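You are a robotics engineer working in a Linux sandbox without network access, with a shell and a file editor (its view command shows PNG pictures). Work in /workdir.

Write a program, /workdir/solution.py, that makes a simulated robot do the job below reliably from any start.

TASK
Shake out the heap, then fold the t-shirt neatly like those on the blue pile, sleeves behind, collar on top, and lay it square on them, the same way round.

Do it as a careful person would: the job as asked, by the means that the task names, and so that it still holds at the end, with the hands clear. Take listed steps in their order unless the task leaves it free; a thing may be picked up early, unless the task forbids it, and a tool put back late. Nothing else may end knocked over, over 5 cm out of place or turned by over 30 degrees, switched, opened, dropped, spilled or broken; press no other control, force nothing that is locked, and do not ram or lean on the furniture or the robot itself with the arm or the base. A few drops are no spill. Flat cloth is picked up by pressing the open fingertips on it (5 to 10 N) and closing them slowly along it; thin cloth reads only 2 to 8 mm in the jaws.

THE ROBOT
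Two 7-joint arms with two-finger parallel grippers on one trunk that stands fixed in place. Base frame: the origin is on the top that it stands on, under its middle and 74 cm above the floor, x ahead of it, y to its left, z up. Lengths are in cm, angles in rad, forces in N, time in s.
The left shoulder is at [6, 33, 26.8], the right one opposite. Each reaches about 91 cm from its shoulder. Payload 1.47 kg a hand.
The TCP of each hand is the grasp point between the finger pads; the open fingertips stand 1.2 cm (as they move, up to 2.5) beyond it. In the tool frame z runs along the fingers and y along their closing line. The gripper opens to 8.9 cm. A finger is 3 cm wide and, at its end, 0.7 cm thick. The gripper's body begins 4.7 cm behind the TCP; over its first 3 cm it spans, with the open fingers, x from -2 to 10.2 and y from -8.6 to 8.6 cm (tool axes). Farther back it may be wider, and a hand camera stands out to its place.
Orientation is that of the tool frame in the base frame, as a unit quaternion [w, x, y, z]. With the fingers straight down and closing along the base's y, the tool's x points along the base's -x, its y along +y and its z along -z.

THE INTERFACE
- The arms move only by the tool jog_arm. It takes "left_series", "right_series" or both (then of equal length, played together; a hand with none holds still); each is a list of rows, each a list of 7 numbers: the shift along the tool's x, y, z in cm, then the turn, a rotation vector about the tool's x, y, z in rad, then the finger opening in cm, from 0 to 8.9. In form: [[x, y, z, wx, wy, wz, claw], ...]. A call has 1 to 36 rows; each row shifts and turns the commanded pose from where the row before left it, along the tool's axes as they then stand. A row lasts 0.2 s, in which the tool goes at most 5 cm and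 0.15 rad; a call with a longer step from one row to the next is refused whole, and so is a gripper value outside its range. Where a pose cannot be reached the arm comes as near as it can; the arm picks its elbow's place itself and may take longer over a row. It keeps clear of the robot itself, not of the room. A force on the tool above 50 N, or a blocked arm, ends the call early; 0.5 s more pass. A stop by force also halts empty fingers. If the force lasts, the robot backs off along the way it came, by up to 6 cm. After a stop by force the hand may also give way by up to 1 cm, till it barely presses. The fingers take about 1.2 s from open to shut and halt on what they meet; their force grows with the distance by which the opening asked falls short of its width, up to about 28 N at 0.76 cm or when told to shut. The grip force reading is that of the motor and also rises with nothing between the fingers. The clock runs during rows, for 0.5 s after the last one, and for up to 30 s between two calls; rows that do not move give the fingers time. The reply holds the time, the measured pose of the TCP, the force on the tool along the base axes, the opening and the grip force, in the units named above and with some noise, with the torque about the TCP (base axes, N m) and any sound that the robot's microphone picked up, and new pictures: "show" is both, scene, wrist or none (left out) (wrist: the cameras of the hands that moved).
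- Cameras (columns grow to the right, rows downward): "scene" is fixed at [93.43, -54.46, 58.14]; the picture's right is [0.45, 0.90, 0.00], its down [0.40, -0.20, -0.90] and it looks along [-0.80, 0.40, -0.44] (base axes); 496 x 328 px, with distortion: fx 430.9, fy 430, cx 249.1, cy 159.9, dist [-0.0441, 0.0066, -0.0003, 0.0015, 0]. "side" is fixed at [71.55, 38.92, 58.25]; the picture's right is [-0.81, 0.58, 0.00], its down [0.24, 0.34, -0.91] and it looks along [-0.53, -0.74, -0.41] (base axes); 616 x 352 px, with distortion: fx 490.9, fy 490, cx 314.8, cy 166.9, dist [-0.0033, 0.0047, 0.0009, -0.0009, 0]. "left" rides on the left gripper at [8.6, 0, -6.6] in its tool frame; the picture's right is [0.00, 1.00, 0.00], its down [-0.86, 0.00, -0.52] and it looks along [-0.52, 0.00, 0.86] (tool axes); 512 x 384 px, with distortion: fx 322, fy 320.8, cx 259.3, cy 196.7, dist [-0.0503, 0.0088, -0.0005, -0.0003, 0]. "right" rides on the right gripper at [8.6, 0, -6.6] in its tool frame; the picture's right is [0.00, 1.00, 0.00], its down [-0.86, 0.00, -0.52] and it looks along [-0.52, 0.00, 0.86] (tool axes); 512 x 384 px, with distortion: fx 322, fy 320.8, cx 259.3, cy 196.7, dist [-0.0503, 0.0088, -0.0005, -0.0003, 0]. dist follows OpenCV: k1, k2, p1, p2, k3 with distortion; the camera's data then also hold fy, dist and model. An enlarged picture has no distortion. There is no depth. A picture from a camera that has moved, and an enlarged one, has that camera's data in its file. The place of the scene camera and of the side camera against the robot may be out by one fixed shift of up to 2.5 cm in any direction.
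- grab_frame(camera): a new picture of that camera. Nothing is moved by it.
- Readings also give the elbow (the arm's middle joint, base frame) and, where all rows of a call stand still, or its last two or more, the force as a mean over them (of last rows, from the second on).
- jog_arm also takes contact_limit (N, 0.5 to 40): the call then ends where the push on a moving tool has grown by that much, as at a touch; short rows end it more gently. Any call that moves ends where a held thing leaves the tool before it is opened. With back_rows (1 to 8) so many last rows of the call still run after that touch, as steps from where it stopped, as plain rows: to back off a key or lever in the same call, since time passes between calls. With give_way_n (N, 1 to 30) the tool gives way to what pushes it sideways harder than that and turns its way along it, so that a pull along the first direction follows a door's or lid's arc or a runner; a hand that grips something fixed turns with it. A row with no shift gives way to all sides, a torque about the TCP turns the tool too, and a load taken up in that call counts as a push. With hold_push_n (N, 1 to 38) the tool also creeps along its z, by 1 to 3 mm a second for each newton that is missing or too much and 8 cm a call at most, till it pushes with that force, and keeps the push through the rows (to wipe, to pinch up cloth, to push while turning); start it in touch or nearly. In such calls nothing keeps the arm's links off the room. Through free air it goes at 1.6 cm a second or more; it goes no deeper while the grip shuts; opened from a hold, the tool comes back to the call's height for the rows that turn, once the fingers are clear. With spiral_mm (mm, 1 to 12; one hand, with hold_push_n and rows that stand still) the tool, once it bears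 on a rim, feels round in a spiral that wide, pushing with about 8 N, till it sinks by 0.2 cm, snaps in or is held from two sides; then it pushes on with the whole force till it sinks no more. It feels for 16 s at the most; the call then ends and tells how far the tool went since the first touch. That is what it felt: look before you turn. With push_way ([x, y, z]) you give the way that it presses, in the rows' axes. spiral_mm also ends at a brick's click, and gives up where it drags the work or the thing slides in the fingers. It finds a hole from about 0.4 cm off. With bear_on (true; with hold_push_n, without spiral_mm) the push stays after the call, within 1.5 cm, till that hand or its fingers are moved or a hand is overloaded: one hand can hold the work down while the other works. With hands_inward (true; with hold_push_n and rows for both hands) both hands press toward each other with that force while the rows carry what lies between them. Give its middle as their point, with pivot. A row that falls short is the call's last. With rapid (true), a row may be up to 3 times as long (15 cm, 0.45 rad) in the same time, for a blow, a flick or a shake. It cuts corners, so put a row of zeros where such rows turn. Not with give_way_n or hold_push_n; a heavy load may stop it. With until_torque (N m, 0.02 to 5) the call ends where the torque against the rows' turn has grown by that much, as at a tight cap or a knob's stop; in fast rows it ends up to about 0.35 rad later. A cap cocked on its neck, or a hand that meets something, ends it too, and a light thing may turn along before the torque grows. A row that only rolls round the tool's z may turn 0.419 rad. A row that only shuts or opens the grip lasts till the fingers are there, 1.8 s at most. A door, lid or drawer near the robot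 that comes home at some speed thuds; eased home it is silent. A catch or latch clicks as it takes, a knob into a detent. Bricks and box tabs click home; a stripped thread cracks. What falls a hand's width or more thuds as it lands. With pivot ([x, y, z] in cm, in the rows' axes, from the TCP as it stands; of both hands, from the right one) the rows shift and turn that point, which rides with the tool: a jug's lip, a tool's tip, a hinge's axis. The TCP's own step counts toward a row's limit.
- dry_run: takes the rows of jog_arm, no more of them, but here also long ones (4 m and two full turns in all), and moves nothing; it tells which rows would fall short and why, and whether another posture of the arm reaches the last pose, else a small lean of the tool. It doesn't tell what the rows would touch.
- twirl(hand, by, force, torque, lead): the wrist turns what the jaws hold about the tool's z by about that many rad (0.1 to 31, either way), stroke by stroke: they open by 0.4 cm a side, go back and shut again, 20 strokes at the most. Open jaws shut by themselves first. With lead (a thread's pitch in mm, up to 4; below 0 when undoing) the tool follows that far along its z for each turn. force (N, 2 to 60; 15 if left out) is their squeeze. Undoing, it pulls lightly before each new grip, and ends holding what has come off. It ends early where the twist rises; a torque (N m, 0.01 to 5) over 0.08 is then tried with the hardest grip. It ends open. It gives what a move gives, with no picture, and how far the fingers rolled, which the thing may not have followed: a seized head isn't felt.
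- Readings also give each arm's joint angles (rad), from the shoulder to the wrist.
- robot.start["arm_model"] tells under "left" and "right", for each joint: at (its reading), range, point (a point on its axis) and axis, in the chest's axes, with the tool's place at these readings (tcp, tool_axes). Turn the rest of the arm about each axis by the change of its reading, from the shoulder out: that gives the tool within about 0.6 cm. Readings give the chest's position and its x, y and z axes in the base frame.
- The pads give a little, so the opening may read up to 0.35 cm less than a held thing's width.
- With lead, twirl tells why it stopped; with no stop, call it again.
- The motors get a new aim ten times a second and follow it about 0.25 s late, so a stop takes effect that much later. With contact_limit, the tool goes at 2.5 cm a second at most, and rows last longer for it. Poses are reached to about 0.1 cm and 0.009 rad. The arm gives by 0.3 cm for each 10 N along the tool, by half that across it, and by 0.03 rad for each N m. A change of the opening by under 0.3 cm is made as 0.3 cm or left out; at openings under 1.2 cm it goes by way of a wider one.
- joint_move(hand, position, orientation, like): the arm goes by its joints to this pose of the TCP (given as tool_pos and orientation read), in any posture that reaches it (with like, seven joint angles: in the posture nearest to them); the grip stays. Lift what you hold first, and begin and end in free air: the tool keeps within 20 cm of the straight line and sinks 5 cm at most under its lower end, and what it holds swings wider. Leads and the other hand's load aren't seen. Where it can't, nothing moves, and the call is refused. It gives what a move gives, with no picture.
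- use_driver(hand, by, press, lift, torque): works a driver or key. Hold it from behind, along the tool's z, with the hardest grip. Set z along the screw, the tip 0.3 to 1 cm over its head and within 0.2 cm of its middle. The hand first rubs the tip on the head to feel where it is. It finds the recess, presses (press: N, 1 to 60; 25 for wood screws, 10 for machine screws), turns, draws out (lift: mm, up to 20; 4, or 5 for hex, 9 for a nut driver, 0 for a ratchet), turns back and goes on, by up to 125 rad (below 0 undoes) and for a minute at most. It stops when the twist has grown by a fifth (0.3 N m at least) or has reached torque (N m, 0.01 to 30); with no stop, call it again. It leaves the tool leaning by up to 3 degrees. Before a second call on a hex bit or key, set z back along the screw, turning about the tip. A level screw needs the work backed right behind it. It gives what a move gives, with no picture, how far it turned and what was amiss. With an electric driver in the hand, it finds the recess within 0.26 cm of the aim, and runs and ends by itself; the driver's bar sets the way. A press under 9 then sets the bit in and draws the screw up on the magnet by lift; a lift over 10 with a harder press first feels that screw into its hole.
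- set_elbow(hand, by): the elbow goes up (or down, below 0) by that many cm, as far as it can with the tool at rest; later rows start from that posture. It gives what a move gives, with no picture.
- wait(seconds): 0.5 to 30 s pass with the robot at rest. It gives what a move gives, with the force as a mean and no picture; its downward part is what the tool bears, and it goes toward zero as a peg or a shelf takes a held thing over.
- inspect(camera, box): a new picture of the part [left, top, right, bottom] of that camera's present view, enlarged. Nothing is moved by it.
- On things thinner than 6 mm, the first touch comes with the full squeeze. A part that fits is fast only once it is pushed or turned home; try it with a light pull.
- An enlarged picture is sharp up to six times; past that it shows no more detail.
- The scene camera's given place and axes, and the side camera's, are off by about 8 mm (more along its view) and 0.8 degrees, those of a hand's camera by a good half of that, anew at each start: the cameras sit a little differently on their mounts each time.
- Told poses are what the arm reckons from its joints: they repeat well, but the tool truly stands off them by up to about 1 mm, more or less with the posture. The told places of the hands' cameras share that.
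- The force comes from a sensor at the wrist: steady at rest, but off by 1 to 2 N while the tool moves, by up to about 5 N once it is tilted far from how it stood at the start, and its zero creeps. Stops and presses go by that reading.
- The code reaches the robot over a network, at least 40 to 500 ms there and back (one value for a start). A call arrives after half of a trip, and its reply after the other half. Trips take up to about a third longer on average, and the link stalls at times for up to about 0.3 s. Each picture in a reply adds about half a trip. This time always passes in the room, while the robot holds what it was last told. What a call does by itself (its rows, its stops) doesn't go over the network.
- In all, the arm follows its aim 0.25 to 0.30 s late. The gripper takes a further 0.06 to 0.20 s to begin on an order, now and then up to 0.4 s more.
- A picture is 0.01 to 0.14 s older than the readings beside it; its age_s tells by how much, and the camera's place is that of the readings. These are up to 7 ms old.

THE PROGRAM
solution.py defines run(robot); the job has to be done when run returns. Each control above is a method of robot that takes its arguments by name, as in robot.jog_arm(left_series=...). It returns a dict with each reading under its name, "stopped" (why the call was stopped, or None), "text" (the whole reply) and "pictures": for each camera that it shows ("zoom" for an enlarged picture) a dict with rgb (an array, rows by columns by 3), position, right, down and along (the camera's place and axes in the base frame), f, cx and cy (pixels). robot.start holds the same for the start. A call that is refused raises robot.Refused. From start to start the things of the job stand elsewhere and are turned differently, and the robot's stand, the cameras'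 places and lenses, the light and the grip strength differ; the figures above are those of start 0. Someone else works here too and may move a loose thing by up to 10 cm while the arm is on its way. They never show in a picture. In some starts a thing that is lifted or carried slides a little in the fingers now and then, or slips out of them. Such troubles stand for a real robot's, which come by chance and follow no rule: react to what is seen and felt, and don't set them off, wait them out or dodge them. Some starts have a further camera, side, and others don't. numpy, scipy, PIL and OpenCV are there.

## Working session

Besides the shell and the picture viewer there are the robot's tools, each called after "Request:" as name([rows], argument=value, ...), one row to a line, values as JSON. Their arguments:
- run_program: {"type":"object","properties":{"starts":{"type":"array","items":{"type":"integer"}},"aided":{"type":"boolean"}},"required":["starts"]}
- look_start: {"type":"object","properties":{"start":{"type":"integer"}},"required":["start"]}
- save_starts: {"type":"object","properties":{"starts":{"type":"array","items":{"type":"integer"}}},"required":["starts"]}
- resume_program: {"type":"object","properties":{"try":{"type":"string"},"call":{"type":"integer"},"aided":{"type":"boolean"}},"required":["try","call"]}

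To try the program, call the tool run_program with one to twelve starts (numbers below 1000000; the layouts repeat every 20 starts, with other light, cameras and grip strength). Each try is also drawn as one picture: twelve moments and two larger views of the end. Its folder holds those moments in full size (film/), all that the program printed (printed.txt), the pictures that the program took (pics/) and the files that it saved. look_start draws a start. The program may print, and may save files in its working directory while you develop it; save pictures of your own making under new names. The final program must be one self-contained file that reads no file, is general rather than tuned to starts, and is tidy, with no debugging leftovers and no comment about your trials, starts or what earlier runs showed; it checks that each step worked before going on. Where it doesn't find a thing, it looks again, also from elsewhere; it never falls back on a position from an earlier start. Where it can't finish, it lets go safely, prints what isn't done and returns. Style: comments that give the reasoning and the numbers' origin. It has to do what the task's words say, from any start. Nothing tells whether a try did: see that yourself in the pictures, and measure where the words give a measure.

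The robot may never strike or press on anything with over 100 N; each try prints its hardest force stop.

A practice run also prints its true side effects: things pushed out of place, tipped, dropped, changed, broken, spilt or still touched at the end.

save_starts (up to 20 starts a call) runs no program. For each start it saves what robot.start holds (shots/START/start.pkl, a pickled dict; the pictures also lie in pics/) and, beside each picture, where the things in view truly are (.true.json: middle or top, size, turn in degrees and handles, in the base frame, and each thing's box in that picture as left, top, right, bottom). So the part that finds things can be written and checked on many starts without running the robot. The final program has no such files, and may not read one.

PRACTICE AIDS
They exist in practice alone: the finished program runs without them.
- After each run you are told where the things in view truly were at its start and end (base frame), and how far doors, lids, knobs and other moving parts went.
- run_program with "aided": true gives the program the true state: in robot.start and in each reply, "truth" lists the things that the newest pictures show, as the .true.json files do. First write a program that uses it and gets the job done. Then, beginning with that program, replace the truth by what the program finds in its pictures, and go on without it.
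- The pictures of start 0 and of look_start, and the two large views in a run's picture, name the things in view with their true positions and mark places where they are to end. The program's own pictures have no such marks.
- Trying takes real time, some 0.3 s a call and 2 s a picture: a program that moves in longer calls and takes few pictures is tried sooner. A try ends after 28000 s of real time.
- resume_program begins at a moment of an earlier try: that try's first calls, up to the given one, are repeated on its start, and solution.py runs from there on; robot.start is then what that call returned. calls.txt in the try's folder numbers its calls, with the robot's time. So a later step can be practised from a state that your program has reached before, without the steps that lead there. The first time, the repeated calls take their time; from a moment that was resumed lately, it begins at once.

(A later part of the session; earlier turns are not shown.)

View /workdir/v/o.jpg

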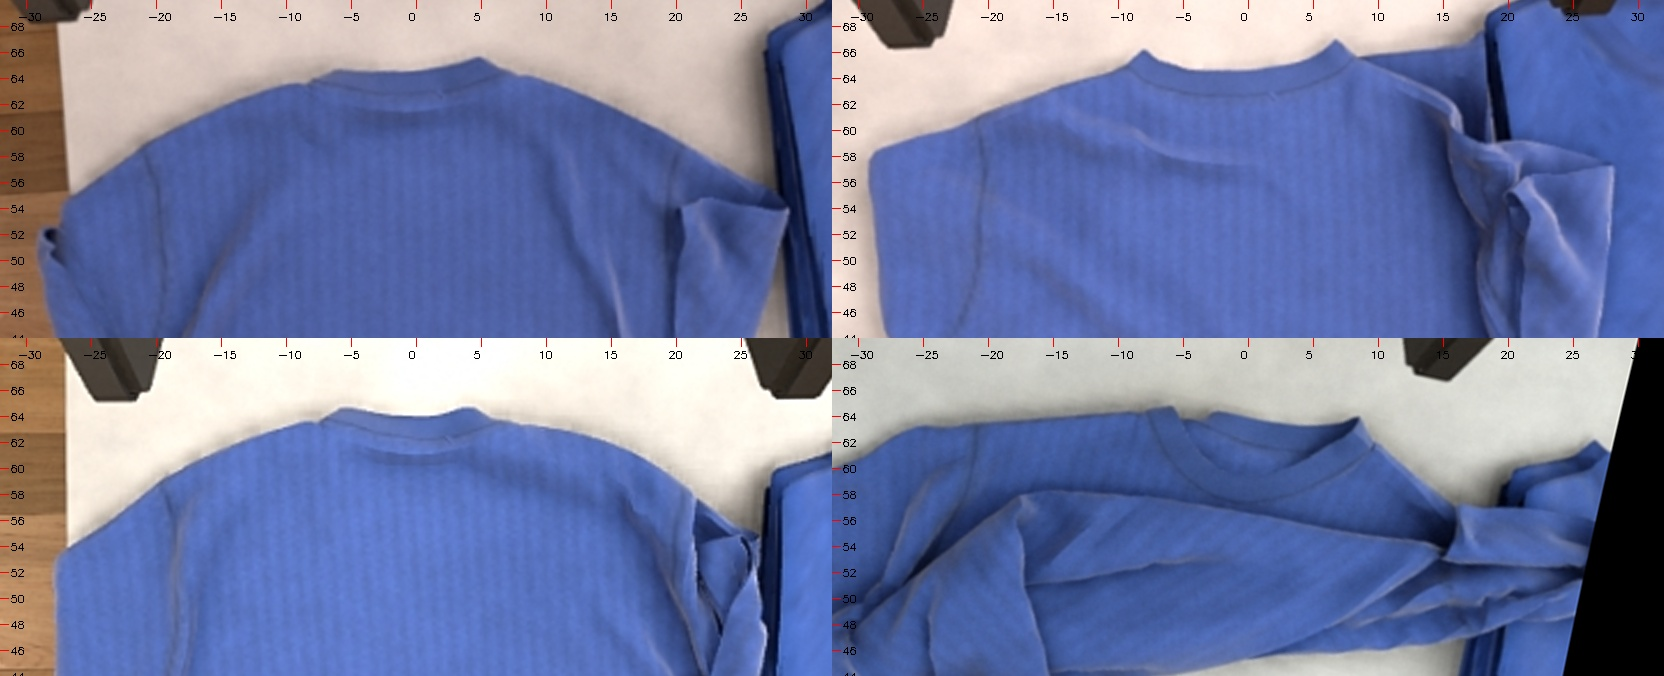

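```bash
cd /workdir; ls; ls dev; wc -l dev/*.py; cat dev/base.py
```

```text
dev
lg
pics
runs
shots
solution.py
start0
tools.py
v
acts.py
armk.py
base.py
dbg.py
e1.py
e2.py
e3.py
e4.py
e5.py
e6.py
e7.py
e8.py
ids.py
kin.py
maps.py
mock.py
old
pv.py
see.py
t1.py
t10.py
t2.py
t3.py
t4.py
t5.py
t6.py
t7.py
t8.py
t9.py
  104 dev/acts.py
   35 dev/armk.py
  190 dev/base.py
   11 dev/dbg.py
   17 dev/e1.py
   39 dev/e2.py
    9 dev/e3.py
   92 dev/e4.py
    9 dev/e5.py
  152 dev/e6.py
   31 dev/e7.py
   68 dev/e8.py
    5 dev/ids.py
   24 dev/kin.py
   17 dev/maps.py
   75 dev/mock.py
   11 dev/pv.py
  115 dev/see.py
   16 dev/t1.py
   14 dev/t10.py
    6 dev/t2.py
    4 dev/t3.py
   27 dev/t4.py
   15 dev/t5.py
   14 dev/t6.py
   13 dev/t7.py
    3 dev/t8.py
   13 dev/t9.py
 1129 total
import time
import numpy as np
import cv2
from scipy import ndimage, optimize
from scipy.spatial.transform import Rotation

HANDS = ("left", "right")
SIDE = {"left": 1, "right": -1}
OTHER = {"left": "right", "right": "left"}
SHOULDER = {"left": np.array([6.0, 33.0, 26.8]), "right": np.array([6.0, -33.0, 26.8])}
UP = np.array([0.0, 0.0, 1.0])
OPEN = 8.9
CAM_AT = np.array([8.6, 0.0, -6.6])
CAM_TILT = np.arctan2(0.52, 0.86)


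class Trouble(Exception):
    pass


class Lost(Trouble):
    pass


def unit(v):
    v = np.asarray(v, float)
    return v / (np.linalg.norm(v) + 1e-12)


def heading(a):
    return np.stack([np.cos(a), np.sin(a)], -1)


def angle(v):
    return float(np.arctan2(v[1], v[0]))


def wrap(a, period=2 * np.pi):
    return (a + period / 2) % period - period / 2


def lift3(xy, z):
    xy = np.asarray(xy, float)[..., :2]
    return np.concatenate([xy, np.broadcast_to(np.asarray(z, float)[..., None], xy.shape[:-1] + (1,))], -1)


def outward(h, p):
    return unit(np.asarray(p, float)[:2] - SHOULDER[h][:2])


def leaning(lean):
    return Rotation.from_rotvec([lean[1], -lean[0], 0.0]).as_matrix()


def hand_frame(yaw, lean):
    """Fingers down with the camera on the side yaw, then raised toward the level vector lean by its length."""
    c, s = np.cos(yaw), np.sin(yaw)
    return leaning(lean) @ np.array([[c, s, 0], [s, -c, 0], [0, 0, -1.0]])


def yaw_and_lean(R):
    lean = unit(R[:2, 2]) * np.arccos(np.clip(-R[2, 2], -1, 1))
    return angle(leaning(lean).T @ R[:, 0]), lean


def reaching(h, p, lean, way=None):
    """The lean, with as much more toward way as brings the wrist within the arm's length."""
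    out = outward(h, p)
    way = out if way is None else unit(out + 2 * (out @ way) * way)
    more = np.arange(0, 1.9, 0.01)
    leans = lean + more[:, None] * way
    T = Rotation.from_rotvec(np.c_[leans[:, 1], -leans[:, 0], 0 * more])
    far = np.linalg.norm(p + T.apply(24.7 * UP - 7.6 * lift3(out, 0.0)) - SHOULDER[h], axis=1)
    return leans[np.argmax(far <= max(60.0, far.min()))]


def easy_yaw(h, p, yaw, period=np.pi):
    """Of the turns that close the same way, the one nearest the middle of the wrist's range."""
    out = angle(outward(h, p))
    return out + wrap(yaw - out, period)


def tip_reach(opening):
    return 1.2 + np.sqrt(5.5 ** 2 - (3.55 - (OPEN - opening) / 2) ** 2) - 4.2


def to(p=None, yaw=None, lean=None, claw=None, way=None):
    return dict(p=None if p is None else np.asarray(p, float), yaw=yaw, lean=None if lean is None else np.asarray(lean, float), claw=claw, way=way)


def eye_at(eye, yaw, down=True):
    lean = CAM_TILT * heading(yaw)
    return to(np.asarray(eye, float) - hand_frame(yaw, lean) @ CAM_AT, yaw, lean, OPEN)


class Bot:
    def __init__(self, robot):
        self.robot = robot
        self.last = robot.start
        self.claw = {h: OPEN if self.last[h + "_opening"] > 8.5 else 0.0 if self.last[h + "_opening"] < 2.0 else self.last[h + "_opening"] for h in HANDS}
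        self.yaw = {h: easy_yaw(h, self.pos(h), yaw_and_lean(self.rot(h))[0], 2 * np.pi) for h in HANDS}
        self.w0 = time.time()

    def pos(self, h):
        return np.array(self.last[h + "_tool_pos"], float)

    def rot(self, h):
        w, x, y, z = self.last[h + "_orientation"]
        return Rotation.from_quat([x, y, z, w]).as_matrix()

    def log(self, *a):
        r = self.last
        with open("log.txt", "a") as f:
            print("[t %.1f w %.0f]" % (r["t"], time.time() - self.w0), *a, "|", *["%s %s o%.2f f%s e%s" % (h[0], np.round(self.pos(h), 1).tolist(), r[h + "_opening"], r[h + "_force"], np.round(r[h + "_elbow"]).astype(int).tolist()) for h in HANDS], (r.get("stopped") or "")[:150], file=f)

    def tracks(self, legs, speed):
        """Poses row by row through the legs. A leg maps hands to aims; "v" is its cm a row, "n" its least rows."""
        hands = [h for h in HANDS if any(h in leg for leg in legs)]
        now = {}
        for h in hands:
            yaw, lean = yaw_and_lean(self.rot(h))
            now[h] = to(self.pos(h), self.yaw[h] + wrap(yaw - self.yaw[h]), lean, self.claw[h])
        tracks = {h: [(self.pos(h), self.rot(h), self.claw[h], now[h]["yaw"])] for h in hands}
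        for leg in legs:
            goal = {}
            for h in hands:
                aim = leg.get(h, to())
                goal[h] = {k: now[h][k] if v is None else v for k, v in aim.items()}
                if aim["p"] is not None:
                    goal[h]["lean"] = reaching(h, aim["p"], np.zeros(2) if aim["lean"] is None else aim["lean"], aim["way"])
                    goal[h]["way"] = aim["way"]
            v = leg.get("v", speed)
            n = max([leg.get("n", 1)] + [int(np.ceil(np.linalg.norm(goal[h]["p"] - now[h]["p"]) / v - 1e-6)) for h in hands])
            while True:
                part, turn = {}, 0.0
                for h in hands:
                    a, b = now[h], goal[h]
                    part[h], last = [], tracks[h][-1][1]
                    for k in np.arange(1, n + 1) / n:
                        p, yaw, lean = (a[key] + k * (b[key] - a[key]) for key in ("p", "yaw", "lean"))
                        if k < 1 and np.any(a["p"] != b["p"]):
                            lean = reaching(h, p, lean, b["way"])
                        R = hand_frame(yaw, lean)
                        turn = max(turn, Rotation.from_matrix(last.T @ R).magnitude())
                        part[h].append((p, R, b["claw"], yaw))
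                        last = R
                if turn < (0.4 if v > 5 else 0.135) or n > 80:
                    break
                n += 1 + n // 10
            for h in hands:
                tracks[h] += part[h]
            now = goal
        return {h: t[1:] for h, t in tracks.items()}

    def go(self, *legs, speed=4.5, **kw):
        tracks = self.tracks(legs, speed)
        for i in range(0, len(next(iter(tracks.values()))), 36):
            series = {}
            for h, track in tracks.items():
                p, R, rows = self.pos(h), self.rot(h), []
                for p1, R1, self.claw[h], self.yaw[h] in track[i:i + 36]:
                    shift, turn = R.T @ (p1 - p), Rotation.from_matrix(R.T @ R1).as_rotvec()
                    most = 3 if kw.get("rapid") else 1
                    shift, turn = shift / max(1, np.linalg.norm(shift) / (4.98 * most)), turn / max(1, np.linalg.norm(turn) / (0.149 * most))
                    rows.append([*shift, *turn, self.claw[h]])
                    p, R = p + R @ shift, R @ Rotation.from_rotvec(turn).as_matrix()
                series[h + "_series"] = np.round(rows, 4).tolist()
            self.last = self.robot.jog_arm(**series, **kw)
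            why = self.last["stopped"] or ""
            if why:
                self.log("STOP")
            if "left the tool" in why:
                raise Lost("the cloth slipped out of the fingers")
            if "as much as was asked" in why:
                return True
            if why:
                raise Trouble(why)
        for h, track in tracks.items():
            if "hold_push_n" not in kw and (np.linalg.norm(track[-1][0] - self.pos(h)) > 0.8 or Rotation.from_matrix(track[-1][1].T @ self.rot(h)).magnitude() > 0.06):
                self.log("SHORT", h, np.round(track[-1][0], 1), "%.2f" % Rotation.from_matrix(track[-1][1].T @ self.rot(h)).magnitude(), self.last[h + "_joint angles"], self.last["text"].split("chest axes")[1][60:].replace("\n", "; ")[:400])
        return False

    def swing(self, h, aim, like):
        x, y, z, w = Rotation.from_matrix(hand_frame(aim["yaw"], aim["lean"])).as_quat()
        self.last = self.robot.joint_move(hand=h, position=aim["p"].tolist(), orientation=[float(w), float(x), float(y), float(z)], like=like)
        self.yaw[h] = aim["yaw"]

    def snap(self, cam):
        self.shot = self.robot.grab_frame(camera=cam)
        return self.shot["pictures"][cam]
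```

```bash
cd /workdir/dev; cat see.py; cat acts.py
```

```text
PX = 4.0
ORIGIN = np.array([-20.0, -70.0])
GRID = np.stack(np.meshgrid(ORIGIN[0] + np.arange(460) / PX, ORIGIN[1] + np.arange(560) / PX), -1)


def project(pic, P):
    d = np.asarray(P, float) - pic["position"]
    depth = np.maximum(d @ pic["along"], 1e-3)
    x, y = np.clip(d @ pic["right"] / depth, -1.6, 1.6), np.clip(d @ pic["down"] / depth, -1.6, 1.6)
    k1, k2, p1, p2, k3 = pic.get("dist", np.zeros(5))
    r2 = x * x + y * y
    g = 1 + r2 * (k1 + r2 * (k2 + r2 * k3))
    return np.stack([pic["cx"] + pic["f"] * (x * g + 2 * p1 * x * y + p2 * (r2 + 2 * x * x)),
                     pic["cy"] + pic.get("fy", pic["f"]) * (y * g + p1 * (r2 + 2 * y * y) + 2 * p2 * x * y)], -1)


def rays(pic, uv):
    K = np.array([[pic["f"], 0, pic["cx"]], [0, pic.get("fy", pic["f"]), pic["cy"]], [0, 0, 1.0]])
    n = cv2.undistortPoints(np.asarray(uv, float).reshape(-1, 1, 2), K, np.asarray(pic.get("dist", np.zeros(5)), float))[:, 0]
    return n[:, :1] * pic["right"] + n[:, 1:] * pic["down"] + pic["along"]


def blueness(rgb):
    c = cv2.GaussianBlur(rgb.astype(np.float32), (0, 0), 0.7)
    return (c[..., 2] - c[..., 0]) / (c.sum(-1) + 30)


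def disc(radius):
    n = 2 * int(round(radius * PX)) + 1
    return cv2.getStructuringElement(cv2.MORPH_ELLIPSE, (n, n))


def opened(mask, radius):
    return cv2.morphologyEx(mask.astype(np.uint8), cv2.MORPH_OPEN, disc(radius)) > 0


def grown(mask, radius):
    return cv2.dilate(mask.astype(np.uint8), disc(radius)) > 0


def depth_in(mask):
    """Signed distance to the mask's border in cm, positive inside."""
    m = mask.astype(np.uint8)
    return (cv2.distanceTransform(m, cv2.DIST_L2, 5) - cv2.distanceTransform(1 - m, cv2.DIST_L2, 5)) / PX


def sample(field, xy):
    ij = (np.asarray(xy, float)[..., :2] - ORIGIN) * PX
    return ndimage.map_coordinates(field, ij.reshape(-1, 2).T[::-1], order=1, mode="nearest").reshape(ij.shape[:-1])


def blobs(mask, least=20.0):
    n, lab, stats, _ = cv2.connectedComponentsWithStats(mask.astype(np.uint8))
    order = sorted(range(1, n), key=lambda i: -stats[i, 4])
    return [ndimage.binary_fill_holes(lab == i) for i in order if stats[i, 4] >= least * PX * PX]


def outline(mask):
    found, _ = cv2.findContours(mask.astype(np.uint8), cv2.RETR_EXTERNAL, cv2.CHAIN_APPROX_NONE)
    return max(found, key=cv2.contourArea)[:, 0] / PX + ORIGIN


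def fill(polygon):
    m = np.zeros(GRID.shape[:2], np.uint8)
    cv2.fillPoly(m, [np.round((np.asarray(polygon) - ORIGIN) * PX * 16).astype(np.int32)], 1, shift=4)
    return m > 0


class TopView:
    """A picture redrawn as seen straight from above, for things at height z."""

    def __init__(self, pic, z=0.0):
        self.pic = pic
        uv = project(pic, lift3(GRID, z)).astype(np.float32)
        rgb = pic["rgb"]
        blue = blueness(rgb)
        dark = cv2.GaussianBlur(rgb.max(-1), (0, 0), 1.5) < 110
        # The fingers are the dark, colourless things that reach in from the picture's lower edge.
        lab, _ = ndimage.label(dark & (np.abs(blue) < 0.1))
        fingers = np.isin(lab, lab[-1][lab[-1] > 0])
        fingers[:int(0.6 * len(lab))] = False
        clear = 1 - cv2.dilate(fingers.astype(np.uint8), np.ones((9, 9), np.uint8))
        warp = lambda im: cv2.remap(im, uv[..., 0], uv[..., 1], cv2.INTER_LINEAR)
        self.rgb = warp(rgb)
        self.seen = warp(clear.astype(np.float32)) > 0.99
        self.tint = warp(blue)
        self.blue = (self.tint > 0.11) & self.seen


def table_top(views):
    """The table: pale and colourless, or covered with blue cloth, where the floor is brown."""
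    pale = np.zeros(GRID.shape[:2], bool)
    floor = pale.copy()
    for v in views:
        pale |= v.seen & ((v.tint > -0.085) & (v.rgb.max(-1) > 110) | v.blue)
        floor |= v.seen & (v.tint < -0.11)
    top = blobs(opened(pale & ~floor, 1.5))[0]
    hull = cv2.convexHull(outline(top).astype(np.float32))[:, 0]
    return fill(hull)


def tips(mask, radius=6.0):
    """Parts that stick out of the cloth's bulk: (how far, the outermost point, its direction)."""
    bulk = opened(mask, radius)
    if not bulk.any():
        bulk = opened(mask, 0.7 * depth_in(mask).max())
    edge = outline(mask)
    out = -sample(depth_in(bulk), edge)
    found = []
    for i in np.flatnonzero(out == ndimage.maximum_filter1d(out, int(12 * PX), mode="wrap")):
        near = GRID[mask & (np.linalg.norm(GRID - edge[i], axis=-1) < 6)]
        found.append((float(out[i]), edge[i], unit(edge[i] - near.mean(0))))
    return sorted(found, key=lambda t: -t[0])



class Pose2:
    """Places the shirt's pattern: u across it, v from the hem up, the back of the neck at the origin."""

    def __init__(self, origin, collar):
        self.origin, self.collar = np.asarray(origin, float), collar
        self.up = heading(collar)
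        self.across = heading(collar - np.pi / 2)

    def __call__(self, u, v):
        return self.origin + u * self.across + (v - 64.0) * self.up


def short(have, want):
    return np.maximum(want - have, 0.0) ** 2


def distance(h, xy):
    return np.linalg.norm(xy - SHOULDER[h][:2], axis=-1)


def best_pose(cost, collars):
    x, y, a = np.meshgrid(np.arange(5, 66.0), np.arange(-40, 31.0), np.radians(collars), indexing="ij")
    poses = Pose2(np.stack([x.ravel(), y.ravel()], -1), a.ravel())
    costs = cost(poses)
    i = np.argmin(costs)
    return Pose2(poses.origin[i], poses.collar[i]), costs[i]


class Desk:
    def __init__(self, table, pile):
        stands = np.linalg.norm(GRID, axis=-1) < 5.5
        for h in HANDS:
            stands |= distance(h, GRID) < 7.0
        self.table, self.pile = table, pile
        self.inside = depth_in(table)
        self.off_stands = -depth_in(stands)
        self.off_pile = -depth_in(pile)

    def bare(self, p, room=6.0):
        return short(sample(self.off_pile, p), room) + short(sample(self.inside, p), room - 1) + short(sample(self.off_stands, p), room)

    def borne(self, p):
        return 0.3 * short(sample(self.inside, p), 0.0) + short(sample(self.off_stands, p), 2.0)

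    def handy(self, h, p, least=23.0, most=66.0):
        return short(distance(h, p), least) + short(most, distance(h, p)) + short(np.linalg.norm(p, axis=-1), 19.0) + short(p[..., 0], 14.0)

    def for_top_edge(self):
        def cost(s):
            c = 0.01 * np.degrees(s.collar - np.pi) ** 2 / 10
            for h in HANDS:
                c = c + self.bare(s(SIDE[h] * 19, 62), 7.0) + self.handy(h, s(SIDE[h] * 19, 62))
            c = c + self.bare(s(0, 60)) + self.handy("left", s(33, 68), 22) + self.handy("right", s(-33, 56), 26)
            return c + self.borne(s(33, 56)) + 0.02 * np.abs(s.origin[:, 0] - 25)
        return best_pose(cost, np.arange(150, 211, 5))

    def for_cross_fold(self, grip):
        def cost(s):
            a, b = s(-14.3, 56), s(-14.3, 31)
            c = self.bare(a) + self.bare(b) + self.bare(s(-14.3, 64), 3.0)
            c = c + np.minimum(*[self.handy(h, a) + self.handy(OTHER[h], b) for h in HANDS])
            for h in HANDS:
                u = SIDE[h]
                c = c + self.handy(h, s(u * grip, 63)) + self.handy(h, s(u * grip, 30), 23, 76)
                c = c + self.borne(s(u * 24, 62)) + self.borne(s(u * 24, 29)) + 0.3 * self.borne(s(u * 31, 52))
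                c = c + 0.01 * sum(short(sample(self.off_pile, s(u * 24, v)), 0.0) for v in (30, 45, 60))
            return c + 0.3 * short(17.0, s(grip, 63)[:, 1]) + self.borne(s(0, 66)) + 0.002 * np.degrees(s.collar - np.pi) ** 2 / 10
        return best_pose(cost, np.arange(120, 231, 5))


class Acts(Bot):
    def pinch(self, spots, opening=4.5, thick=0.4):
        """spots: hand -> (xy, yaw)."""
        reach = tip_reach(opening) + thick
        self.go({h: to(lift3(p, 14.0), yaw, claw=opening) for h, (p, yaw) in spots.items()},
                {**{h: to(lift3(p, reach + 2.0)) for h, (p, yaw) in spots.items()}, "v": 4},
                {**{h: to(lift3(p, reach + 0.2)) for h, (p, yaw) in spots.items()}, "v": 1})
        steps = [o for o in (5.2, 4.4, 3.6, 2.8, 2.0, 1.3) if o < opening - 0.3] + [0.0]
        self.go(*[{h: to(claw=o) for h in spots} for o in steps], hold_push_n=6)
        self.log("pinched")

    def release(self, hands, opening=4.0):
        self.go({h: to(claw=opening) for h in hands}, {**{h: to(self.pos(h) + 10 * UP) for h in hands}, "v": 3.5})
        self.log("released")

    def stretch(self, most, force=3.0):
        l, r = self.pos("left"), self.pos("right")
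        d = unit(l - r)
        more = (most - np.linalg.norm(l - r)) / 2
        self.go({"left": to(l + more * d), "right": to(r - more * d), "v": 0.5}, contact_limit=force)
        span = float(np.linalg.norm(self.pos("left") - self.pos("right")))
        self.log("stretched %.1f" % span)
        return span

    def shake(self, hands, way, times=2):
        here = {h: (self.pos(h), yaw_and_lean(self.rot(h))[1]) for h in hands}
        legs = []
        for _ in range(times):
            for shift in (way, 0.0):
                legs += [{**{h: to(p + shift, lean=lean) for h, (p, lean) in here.items()}, "v": 14}, {"n": 1}]
        self.go(*legs, rapid=True)
        self.log("shaken")
```

```bash
cd /workdir/dev; cat e4.py; echo ------------; cat e8.py
```

```text
def run(robot):
    b = Acts(robot)
    sid = start_id(robot)
    def look(h):
        r = robot.grab_frame(camera=h)
        t = [t for t in r.get("truth", []) if t["name"] == "blue t-shirt"]
        b.log("look", h, {k: t[0][k] for k in ("own_corners", "neck", "lies_open")} if t else None)
        return r["pictures"][h], (np.array(t[0]["own_corners"]) if t else None)
    for h in HANDS:
        b.swing(h, *b.over(h, [42, SIDE[h] * 20], 70)[:2], [0.3, -0.4, 0, 1.6, 0, 1.3, 0])
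    views = [TopView(b.snap(h), 1.5) for h in HANDS]
    table = table_top(views)
    parts = blobs(views[0].blue | views[1].blue, 100)
    pile, heap = parts[0], parts[1]
    turned = GRID[pile].mean(0)[1] < 15
    _, tip, d = tips(heap)[0]
    if sid in (1, 2):
        for o in (4.5, 0):
            b.go({"left": b.at("left", [22, 5, 4], 0, o)}, {"n": 3})
            b.go({"left": (None, None, o)}, hold_push_n=6); b.log("bare", o)
        b.go({"left": b.at("left", [30, 25, 40], 0, OPEN)})
    side = camera_pose([40, 48, 52], [36, -15, 50], [1, 0, 0])
    b.go({"right": b.over("right", tip, 32), "left": (*side, OPEN)})
    pic, oc = look("right")
    v = TopView(pic, 1.5)
    heap = max(blobs(v.blue), key=lambda m: (m & heap).sum())
    _, tip, d = min(tips(heap)[:2], key=lambda t: np.linalg.norm(t[1] - tip))
    g = tip - 1.2 * d
    b.pinch({"right": (g, angle(d), 0.0)})
    c = GRID[heap].mean(0)
    P = np.array([30, 0.0]) if not turned else np.array([24, 0.0])
    b.go({"right": b.at("right", lift3((g + c) / 2, 25))}, {"right": b.at("right", lift3(c, 55), 0.4)}, {"right": b.at("right", [38, -15, 90])}); b.log("lifted")
    b.shake(["right"], -12 * UP)
    pic, oc = look("left")
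    lab, _ = ndimage.label(blueness(pic["rgb"]) > 0.12)
    mine = lab == np.argmax(np.bincount(lab.ravel())[1:]) + 1
    ray = rays(pic, np.argwhere(mine)[::5, ::-1])
    n = unit((b.pos("right") - pic["position"]) * [1, 1, 0])
    pts = pic["position"] + ray * (((b.pos("right") - pic["position"]) @ n) / (ray @ n))[:, None]
    hang = b.pos("right")[2] - pts[:, 2].min()
    b.log("hang %.1f" % hang)
    way = unit([0.25, -1])
    b.go({"right": b.at("right", lift3(P, hang + 2))}, {"right": b.at("right", lift3(P + 34 * way, hang - 28)), "v": 3.5}); b.log("tip laid")
    b.go({"left": b.over("left", P + 5 * way, 40)})
    pic, oc = look("left")
    v = TopView(pic, 1.0)
    m = max(blobs(v.blue & ~grown(pile, 1.5)), key=lambda m: (m & (np.linalg.norm(GRID - P - 15 * way, axis=-1) < 15)).sum())
    e = outline(m)
    tip = e[np.argmax(np.linalg.norm(e - b.pos("right")[:2], axis=1) - 100 * (np.linalg.norm(e - P, axis=1) > 20))]
    d = unit(tip - GRID[m & (np.linalg.norm(GRID - tip, axis=-1) < 6)].mean(0))
    b.log("tip", tip, d)
    b.pinch({"left": (tip - 1.5 * d, easy_yaw("left", tip, angle(d)), 0.0)})
    y0 = -8.0
    b.go({"left": b.at("left", lift3(tip, 30))}, {**b.both([32, y0], 58, hang - 6)}); b.log("diag")
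    span = b.stretch(hang + 6)
    b.shake(HANDS, np.array([8, 0, -6.0]))
    b.snap("scene")
    x0 = 20 if turned else 24
    b.go(b.both([x0, y0], 51, span - 1), {**b.both([x0 + 28, y0], 26, span - 1), "v": 3.5}, {**b.both([x0 + 30, y0], 16, 45), "v": 3.5}); b.log("flap laid")
    b.release(["left"])
    b.go({"left": b.over("left", [x0 + 6, y0 + 8], 48)})
    pic, oc = look("left")
    s1 = 2 + np.argmin(np.linalg.norm(oc[2:] - b.pos("right"), axis=1))
    tip = oc[5 - s1, :2]
    m = blobs(TopView(pic, 1.0).blue & ~grown(pile, 1.5))[0]
    d = unit(tip - GRID[m & (np.linalg.norm(GRID - tip, axis=-1) < 6)].mean(0))
    b.pinch({"left": (tip - 1.2 * d, easy_yaw("left", tip, angle(d)), 0.0)})
    y0 = -2.0 if turned else -13.0
    b.go({"left": b.at("left", lift3(tip, 25)), "right": b.at("right", b.pos("right") + 15 * UP)}, {**b.both([34, y0], 64, 62)}); b.log("sleeves")
    span = b.stretch(76)
    b.shake(HANDS, np.array([8, 0, -6.0]))
    b.snap("scene")
    x0 = 25 if turned else 27
    b.go(b.both([x0 - 3, y0], 58, span - 1), {**b.both([x0 + 30, y0], 28, span - 1), "v": 3.5}, {**b.both([x0 + 28, y0], 14, 45), "v": 3.5}); b.log("hem laid")
    b.release(HANDS)
    b.go({"left": b.over("left", [x0 + 8, y0], 58), "right": b.aside("right")})
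    pic, oc = look("left")
    hem = oc[:2, :2][np.argsort(-oc[:2, 1])]
    along = unit(hem[0] - hem[1]); up = np.array([along[1], -along[0]])
    b.pinch({h: (hem[i] + 1.2 * up - SIDE[h] * 1.5 * along, easy_yaw(h, hem[i], angle(up)), 0.0) for i, h in enumerate(HANDS)})
    b.go(b.both([36, y0], 30, 40), b.both([38, y0], 70, 38)); b.log("hem held")
    span = b.stretch(54)
    b.shake(HANDS, np.array([8, 0, -6.0]))
    b.snap("scene")
    if sid % 2:
        b.go(b.both([14, y0 + 3], 64, span - 1), {**b.both([48, y0 + 3], 32, span - 1), "v": 3.5}, {**b.both([76, y0 + 3], 9, span - 1), "v": 3.5}); b.log("laid away")
    else:
        b.go(b.both([62, y0 + 3], 62, span - 1), {**b.both([30, y0 + 3], 33, span - 1), "v": 3.5}, {**b.both([56, y0 + 3], 4, span - 1), "v": 3.5}); b.log("laid near")
    b.release(HANDS)
    b.go({"left": b.over("left", [45, y0], 62), "right": b.aside("right")})
    pic, oc = look("left")
    robot.inspect(camera="left", box=[128, 96, 384, 288])
------------
def run(robot):
    b = Acts(robot)
    try:
        trial(b, robot)
    except Trouble as e:
        b.log("TROUBLE", e)


def trial(b, robot):
    five = robot.start["t"] > 110
    centre, yaw = ((36.1, 28.3), 94.0) if five else ((45.0, 27.0), 87.0)
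    truth = {}
    def look(h):
        pic = b.snap(h)
        for t in b.shot.get("truth", []):
            if t["name"] == "blue t-shirt":
                truth.update(t)
                b.log("look", h, {k: t[k] for k in ("own_corners", "neck", "lies_open", "top_z")})
        return pic
    span = np.linalg.norm(b.pos("left") - b.pos("right")) - 0.7
    def pair(q, v, z, half):
        return {h: to(lift3(q(SIDE[h] * half, v), max(z, 7.3 if q(SIDE[h] * half, v)[1] > 10 and q(0, v)[0] < 68 else 0)), way=q.up) for h in HANDS}
    s = Pose2([15, -12], np.pi)
    b.go({**pair(s, 62, 68, span / 2), "v": 2.5}, {"n": 5}, {**pair(s, 62, 65.5, span / 2), "v": 2}, {**pair(s, 56, 61, span / 2), "v": 2},
         {**pair(s, 9, 14, span / 2), "v": 3.5}, {**pair(s, -1, 4, span / 2), "v": 2.5}); b.log("spread"); look("scene")
    b.release(HANDS)
    aside = eye_at([40, -52, 52], 0.3)
    b.go({"left": eye_at(lift3(s(0, 48), 56), 0.0), "right": aside})
    look("left")
    q = Pose2(truth["neck"][:2], np.pi)
    v_fold = 31.0
    b.pinch({h: (q(SIDE[h] * 20.5, v_fold), 0.0) for h in HANDS})
    f = Pose2([21, -4], np.pi)
    b.go({**pair(q, v_fold, 15, 20.7), "v": 3}, pair(q, v_fold + 8, 42, 20.7))
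    half = b.stretch(46, 1.5) / 2 - 0.3
    b.go({**pair(f, 65, 42, half), "v": 2.5}, {"n": 6}); b.log("ridge"); look("scene")
    b.go({**pair(f, 65, 37, half), "v": 2}, {**pair(f, 60, 33, half), "v": 2}, {**pair(f, v_fold, 3.2, half), "v": 3}); b.log("crossed")
    b.release(HANDS)
    b.go({"left": eye_at(lift3(f(0, 50), 52), 0.0), "right": aside})
    pic = look("left")
    oc = np.array(truth["own_corners"])[:, :2]
    q = Pose2(truth["neck"][:2], f.collar)
    uv = np.c_[(oc - q.origin) @ q.across, 64 + (oc - q.origin) @ q.up]
    hem = uv[:2][np.argsort(uv[:2, 0])]
    v_hem = np.interp(-14.3, *hem.T)
    v = TopView(pic, 0.5)
    depth = depth_in(blobs(v.blue)[0])
    vv = np.arange(45, 15, -0.1)
    v_fold = vv[np.argmax(sample(depth, q(-14.3, vv[:, None])) < 0)]
    b.log("uv", np.round(uv, 1).tolist(), "hem %.1f fold %.1f" % (v_hem, v_fold))
    va, vb = min(v_hem, 63) - 2.0, v_fold + 2.2
    p = Pose2(centre, np.radians(yaw + 90))
    p = Pose2(p.origin + p.up * ((64 - (66.5 + v_fold) / 2)), p.collar)
    near, tilt = "right", 0.7
    at_v = {near: va, OTHER[near]: vb}
    b.pinch({h: (q(-14.3, at_v[h]), 0.0) for h in HANDS}, 4.5 if five else 6.0, 0.8)
    def ridge(q, u, z, lean=(0.0, 0.0)):
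        return {h: to(lift3(q(u, at_v[h] + (0.3 if h == near else -0.3)), z), q.collar - np.pi, lean[i] * q.across, way=q.across) for i, h in enumerate(HANDS)}
    b.go({**ridge(q, -12, 12), "v": 2.5}, {**ridge(q, 0, 35), "v": 3.5}, ridge(q, 0, 57)); b.log("J lifted")
    look("scene")
    top_z, H = 3.9, 50.0
    b.go(ridge(p, -7.5, top_z + H + 3, (0, 0.6)), {"n": 6}); b.log("J over"); look("scene")
    b.go({**ridge(p, -7.5, top_z + H - 1, (0, 0.6)), "v": 2}, {**ridge(p, 15.5, top_z + 29, (0.2, 1.2)), "v": 3}); b.log("J turn"); look("scene")
    b.go({**ridge(p, -7, top_z + 7, (tilt, tilt)), "v": 3}, {**ridge(p, -13.5, top_z + 2.8, (tilt, tilt)), "v": 2}); b.log("J laid"); look("scene")
    back = {h: b.pos(h) - 5 * b.rot(h)[:, 2] for h in HANDS}
    b.go({h: to(claw=2.5) for h in HANDS}, {**{h: to(back[h], lean=tilt * p.across) for h in HANDS}, "v": 1.5}, {h: to(back[h] + 12 * UP, lean=tilt * p.across) for h in HANDS})
    b.go({"right": to([30, -30, 35], 0.0, claw=OPEN), "left": to(b.pos("left") + 15 * UP)}, {"left": eye_at(lift3(p(0, 48), 46), p.collar - np.pi / 2)})
    look("left"); look("scene")
```

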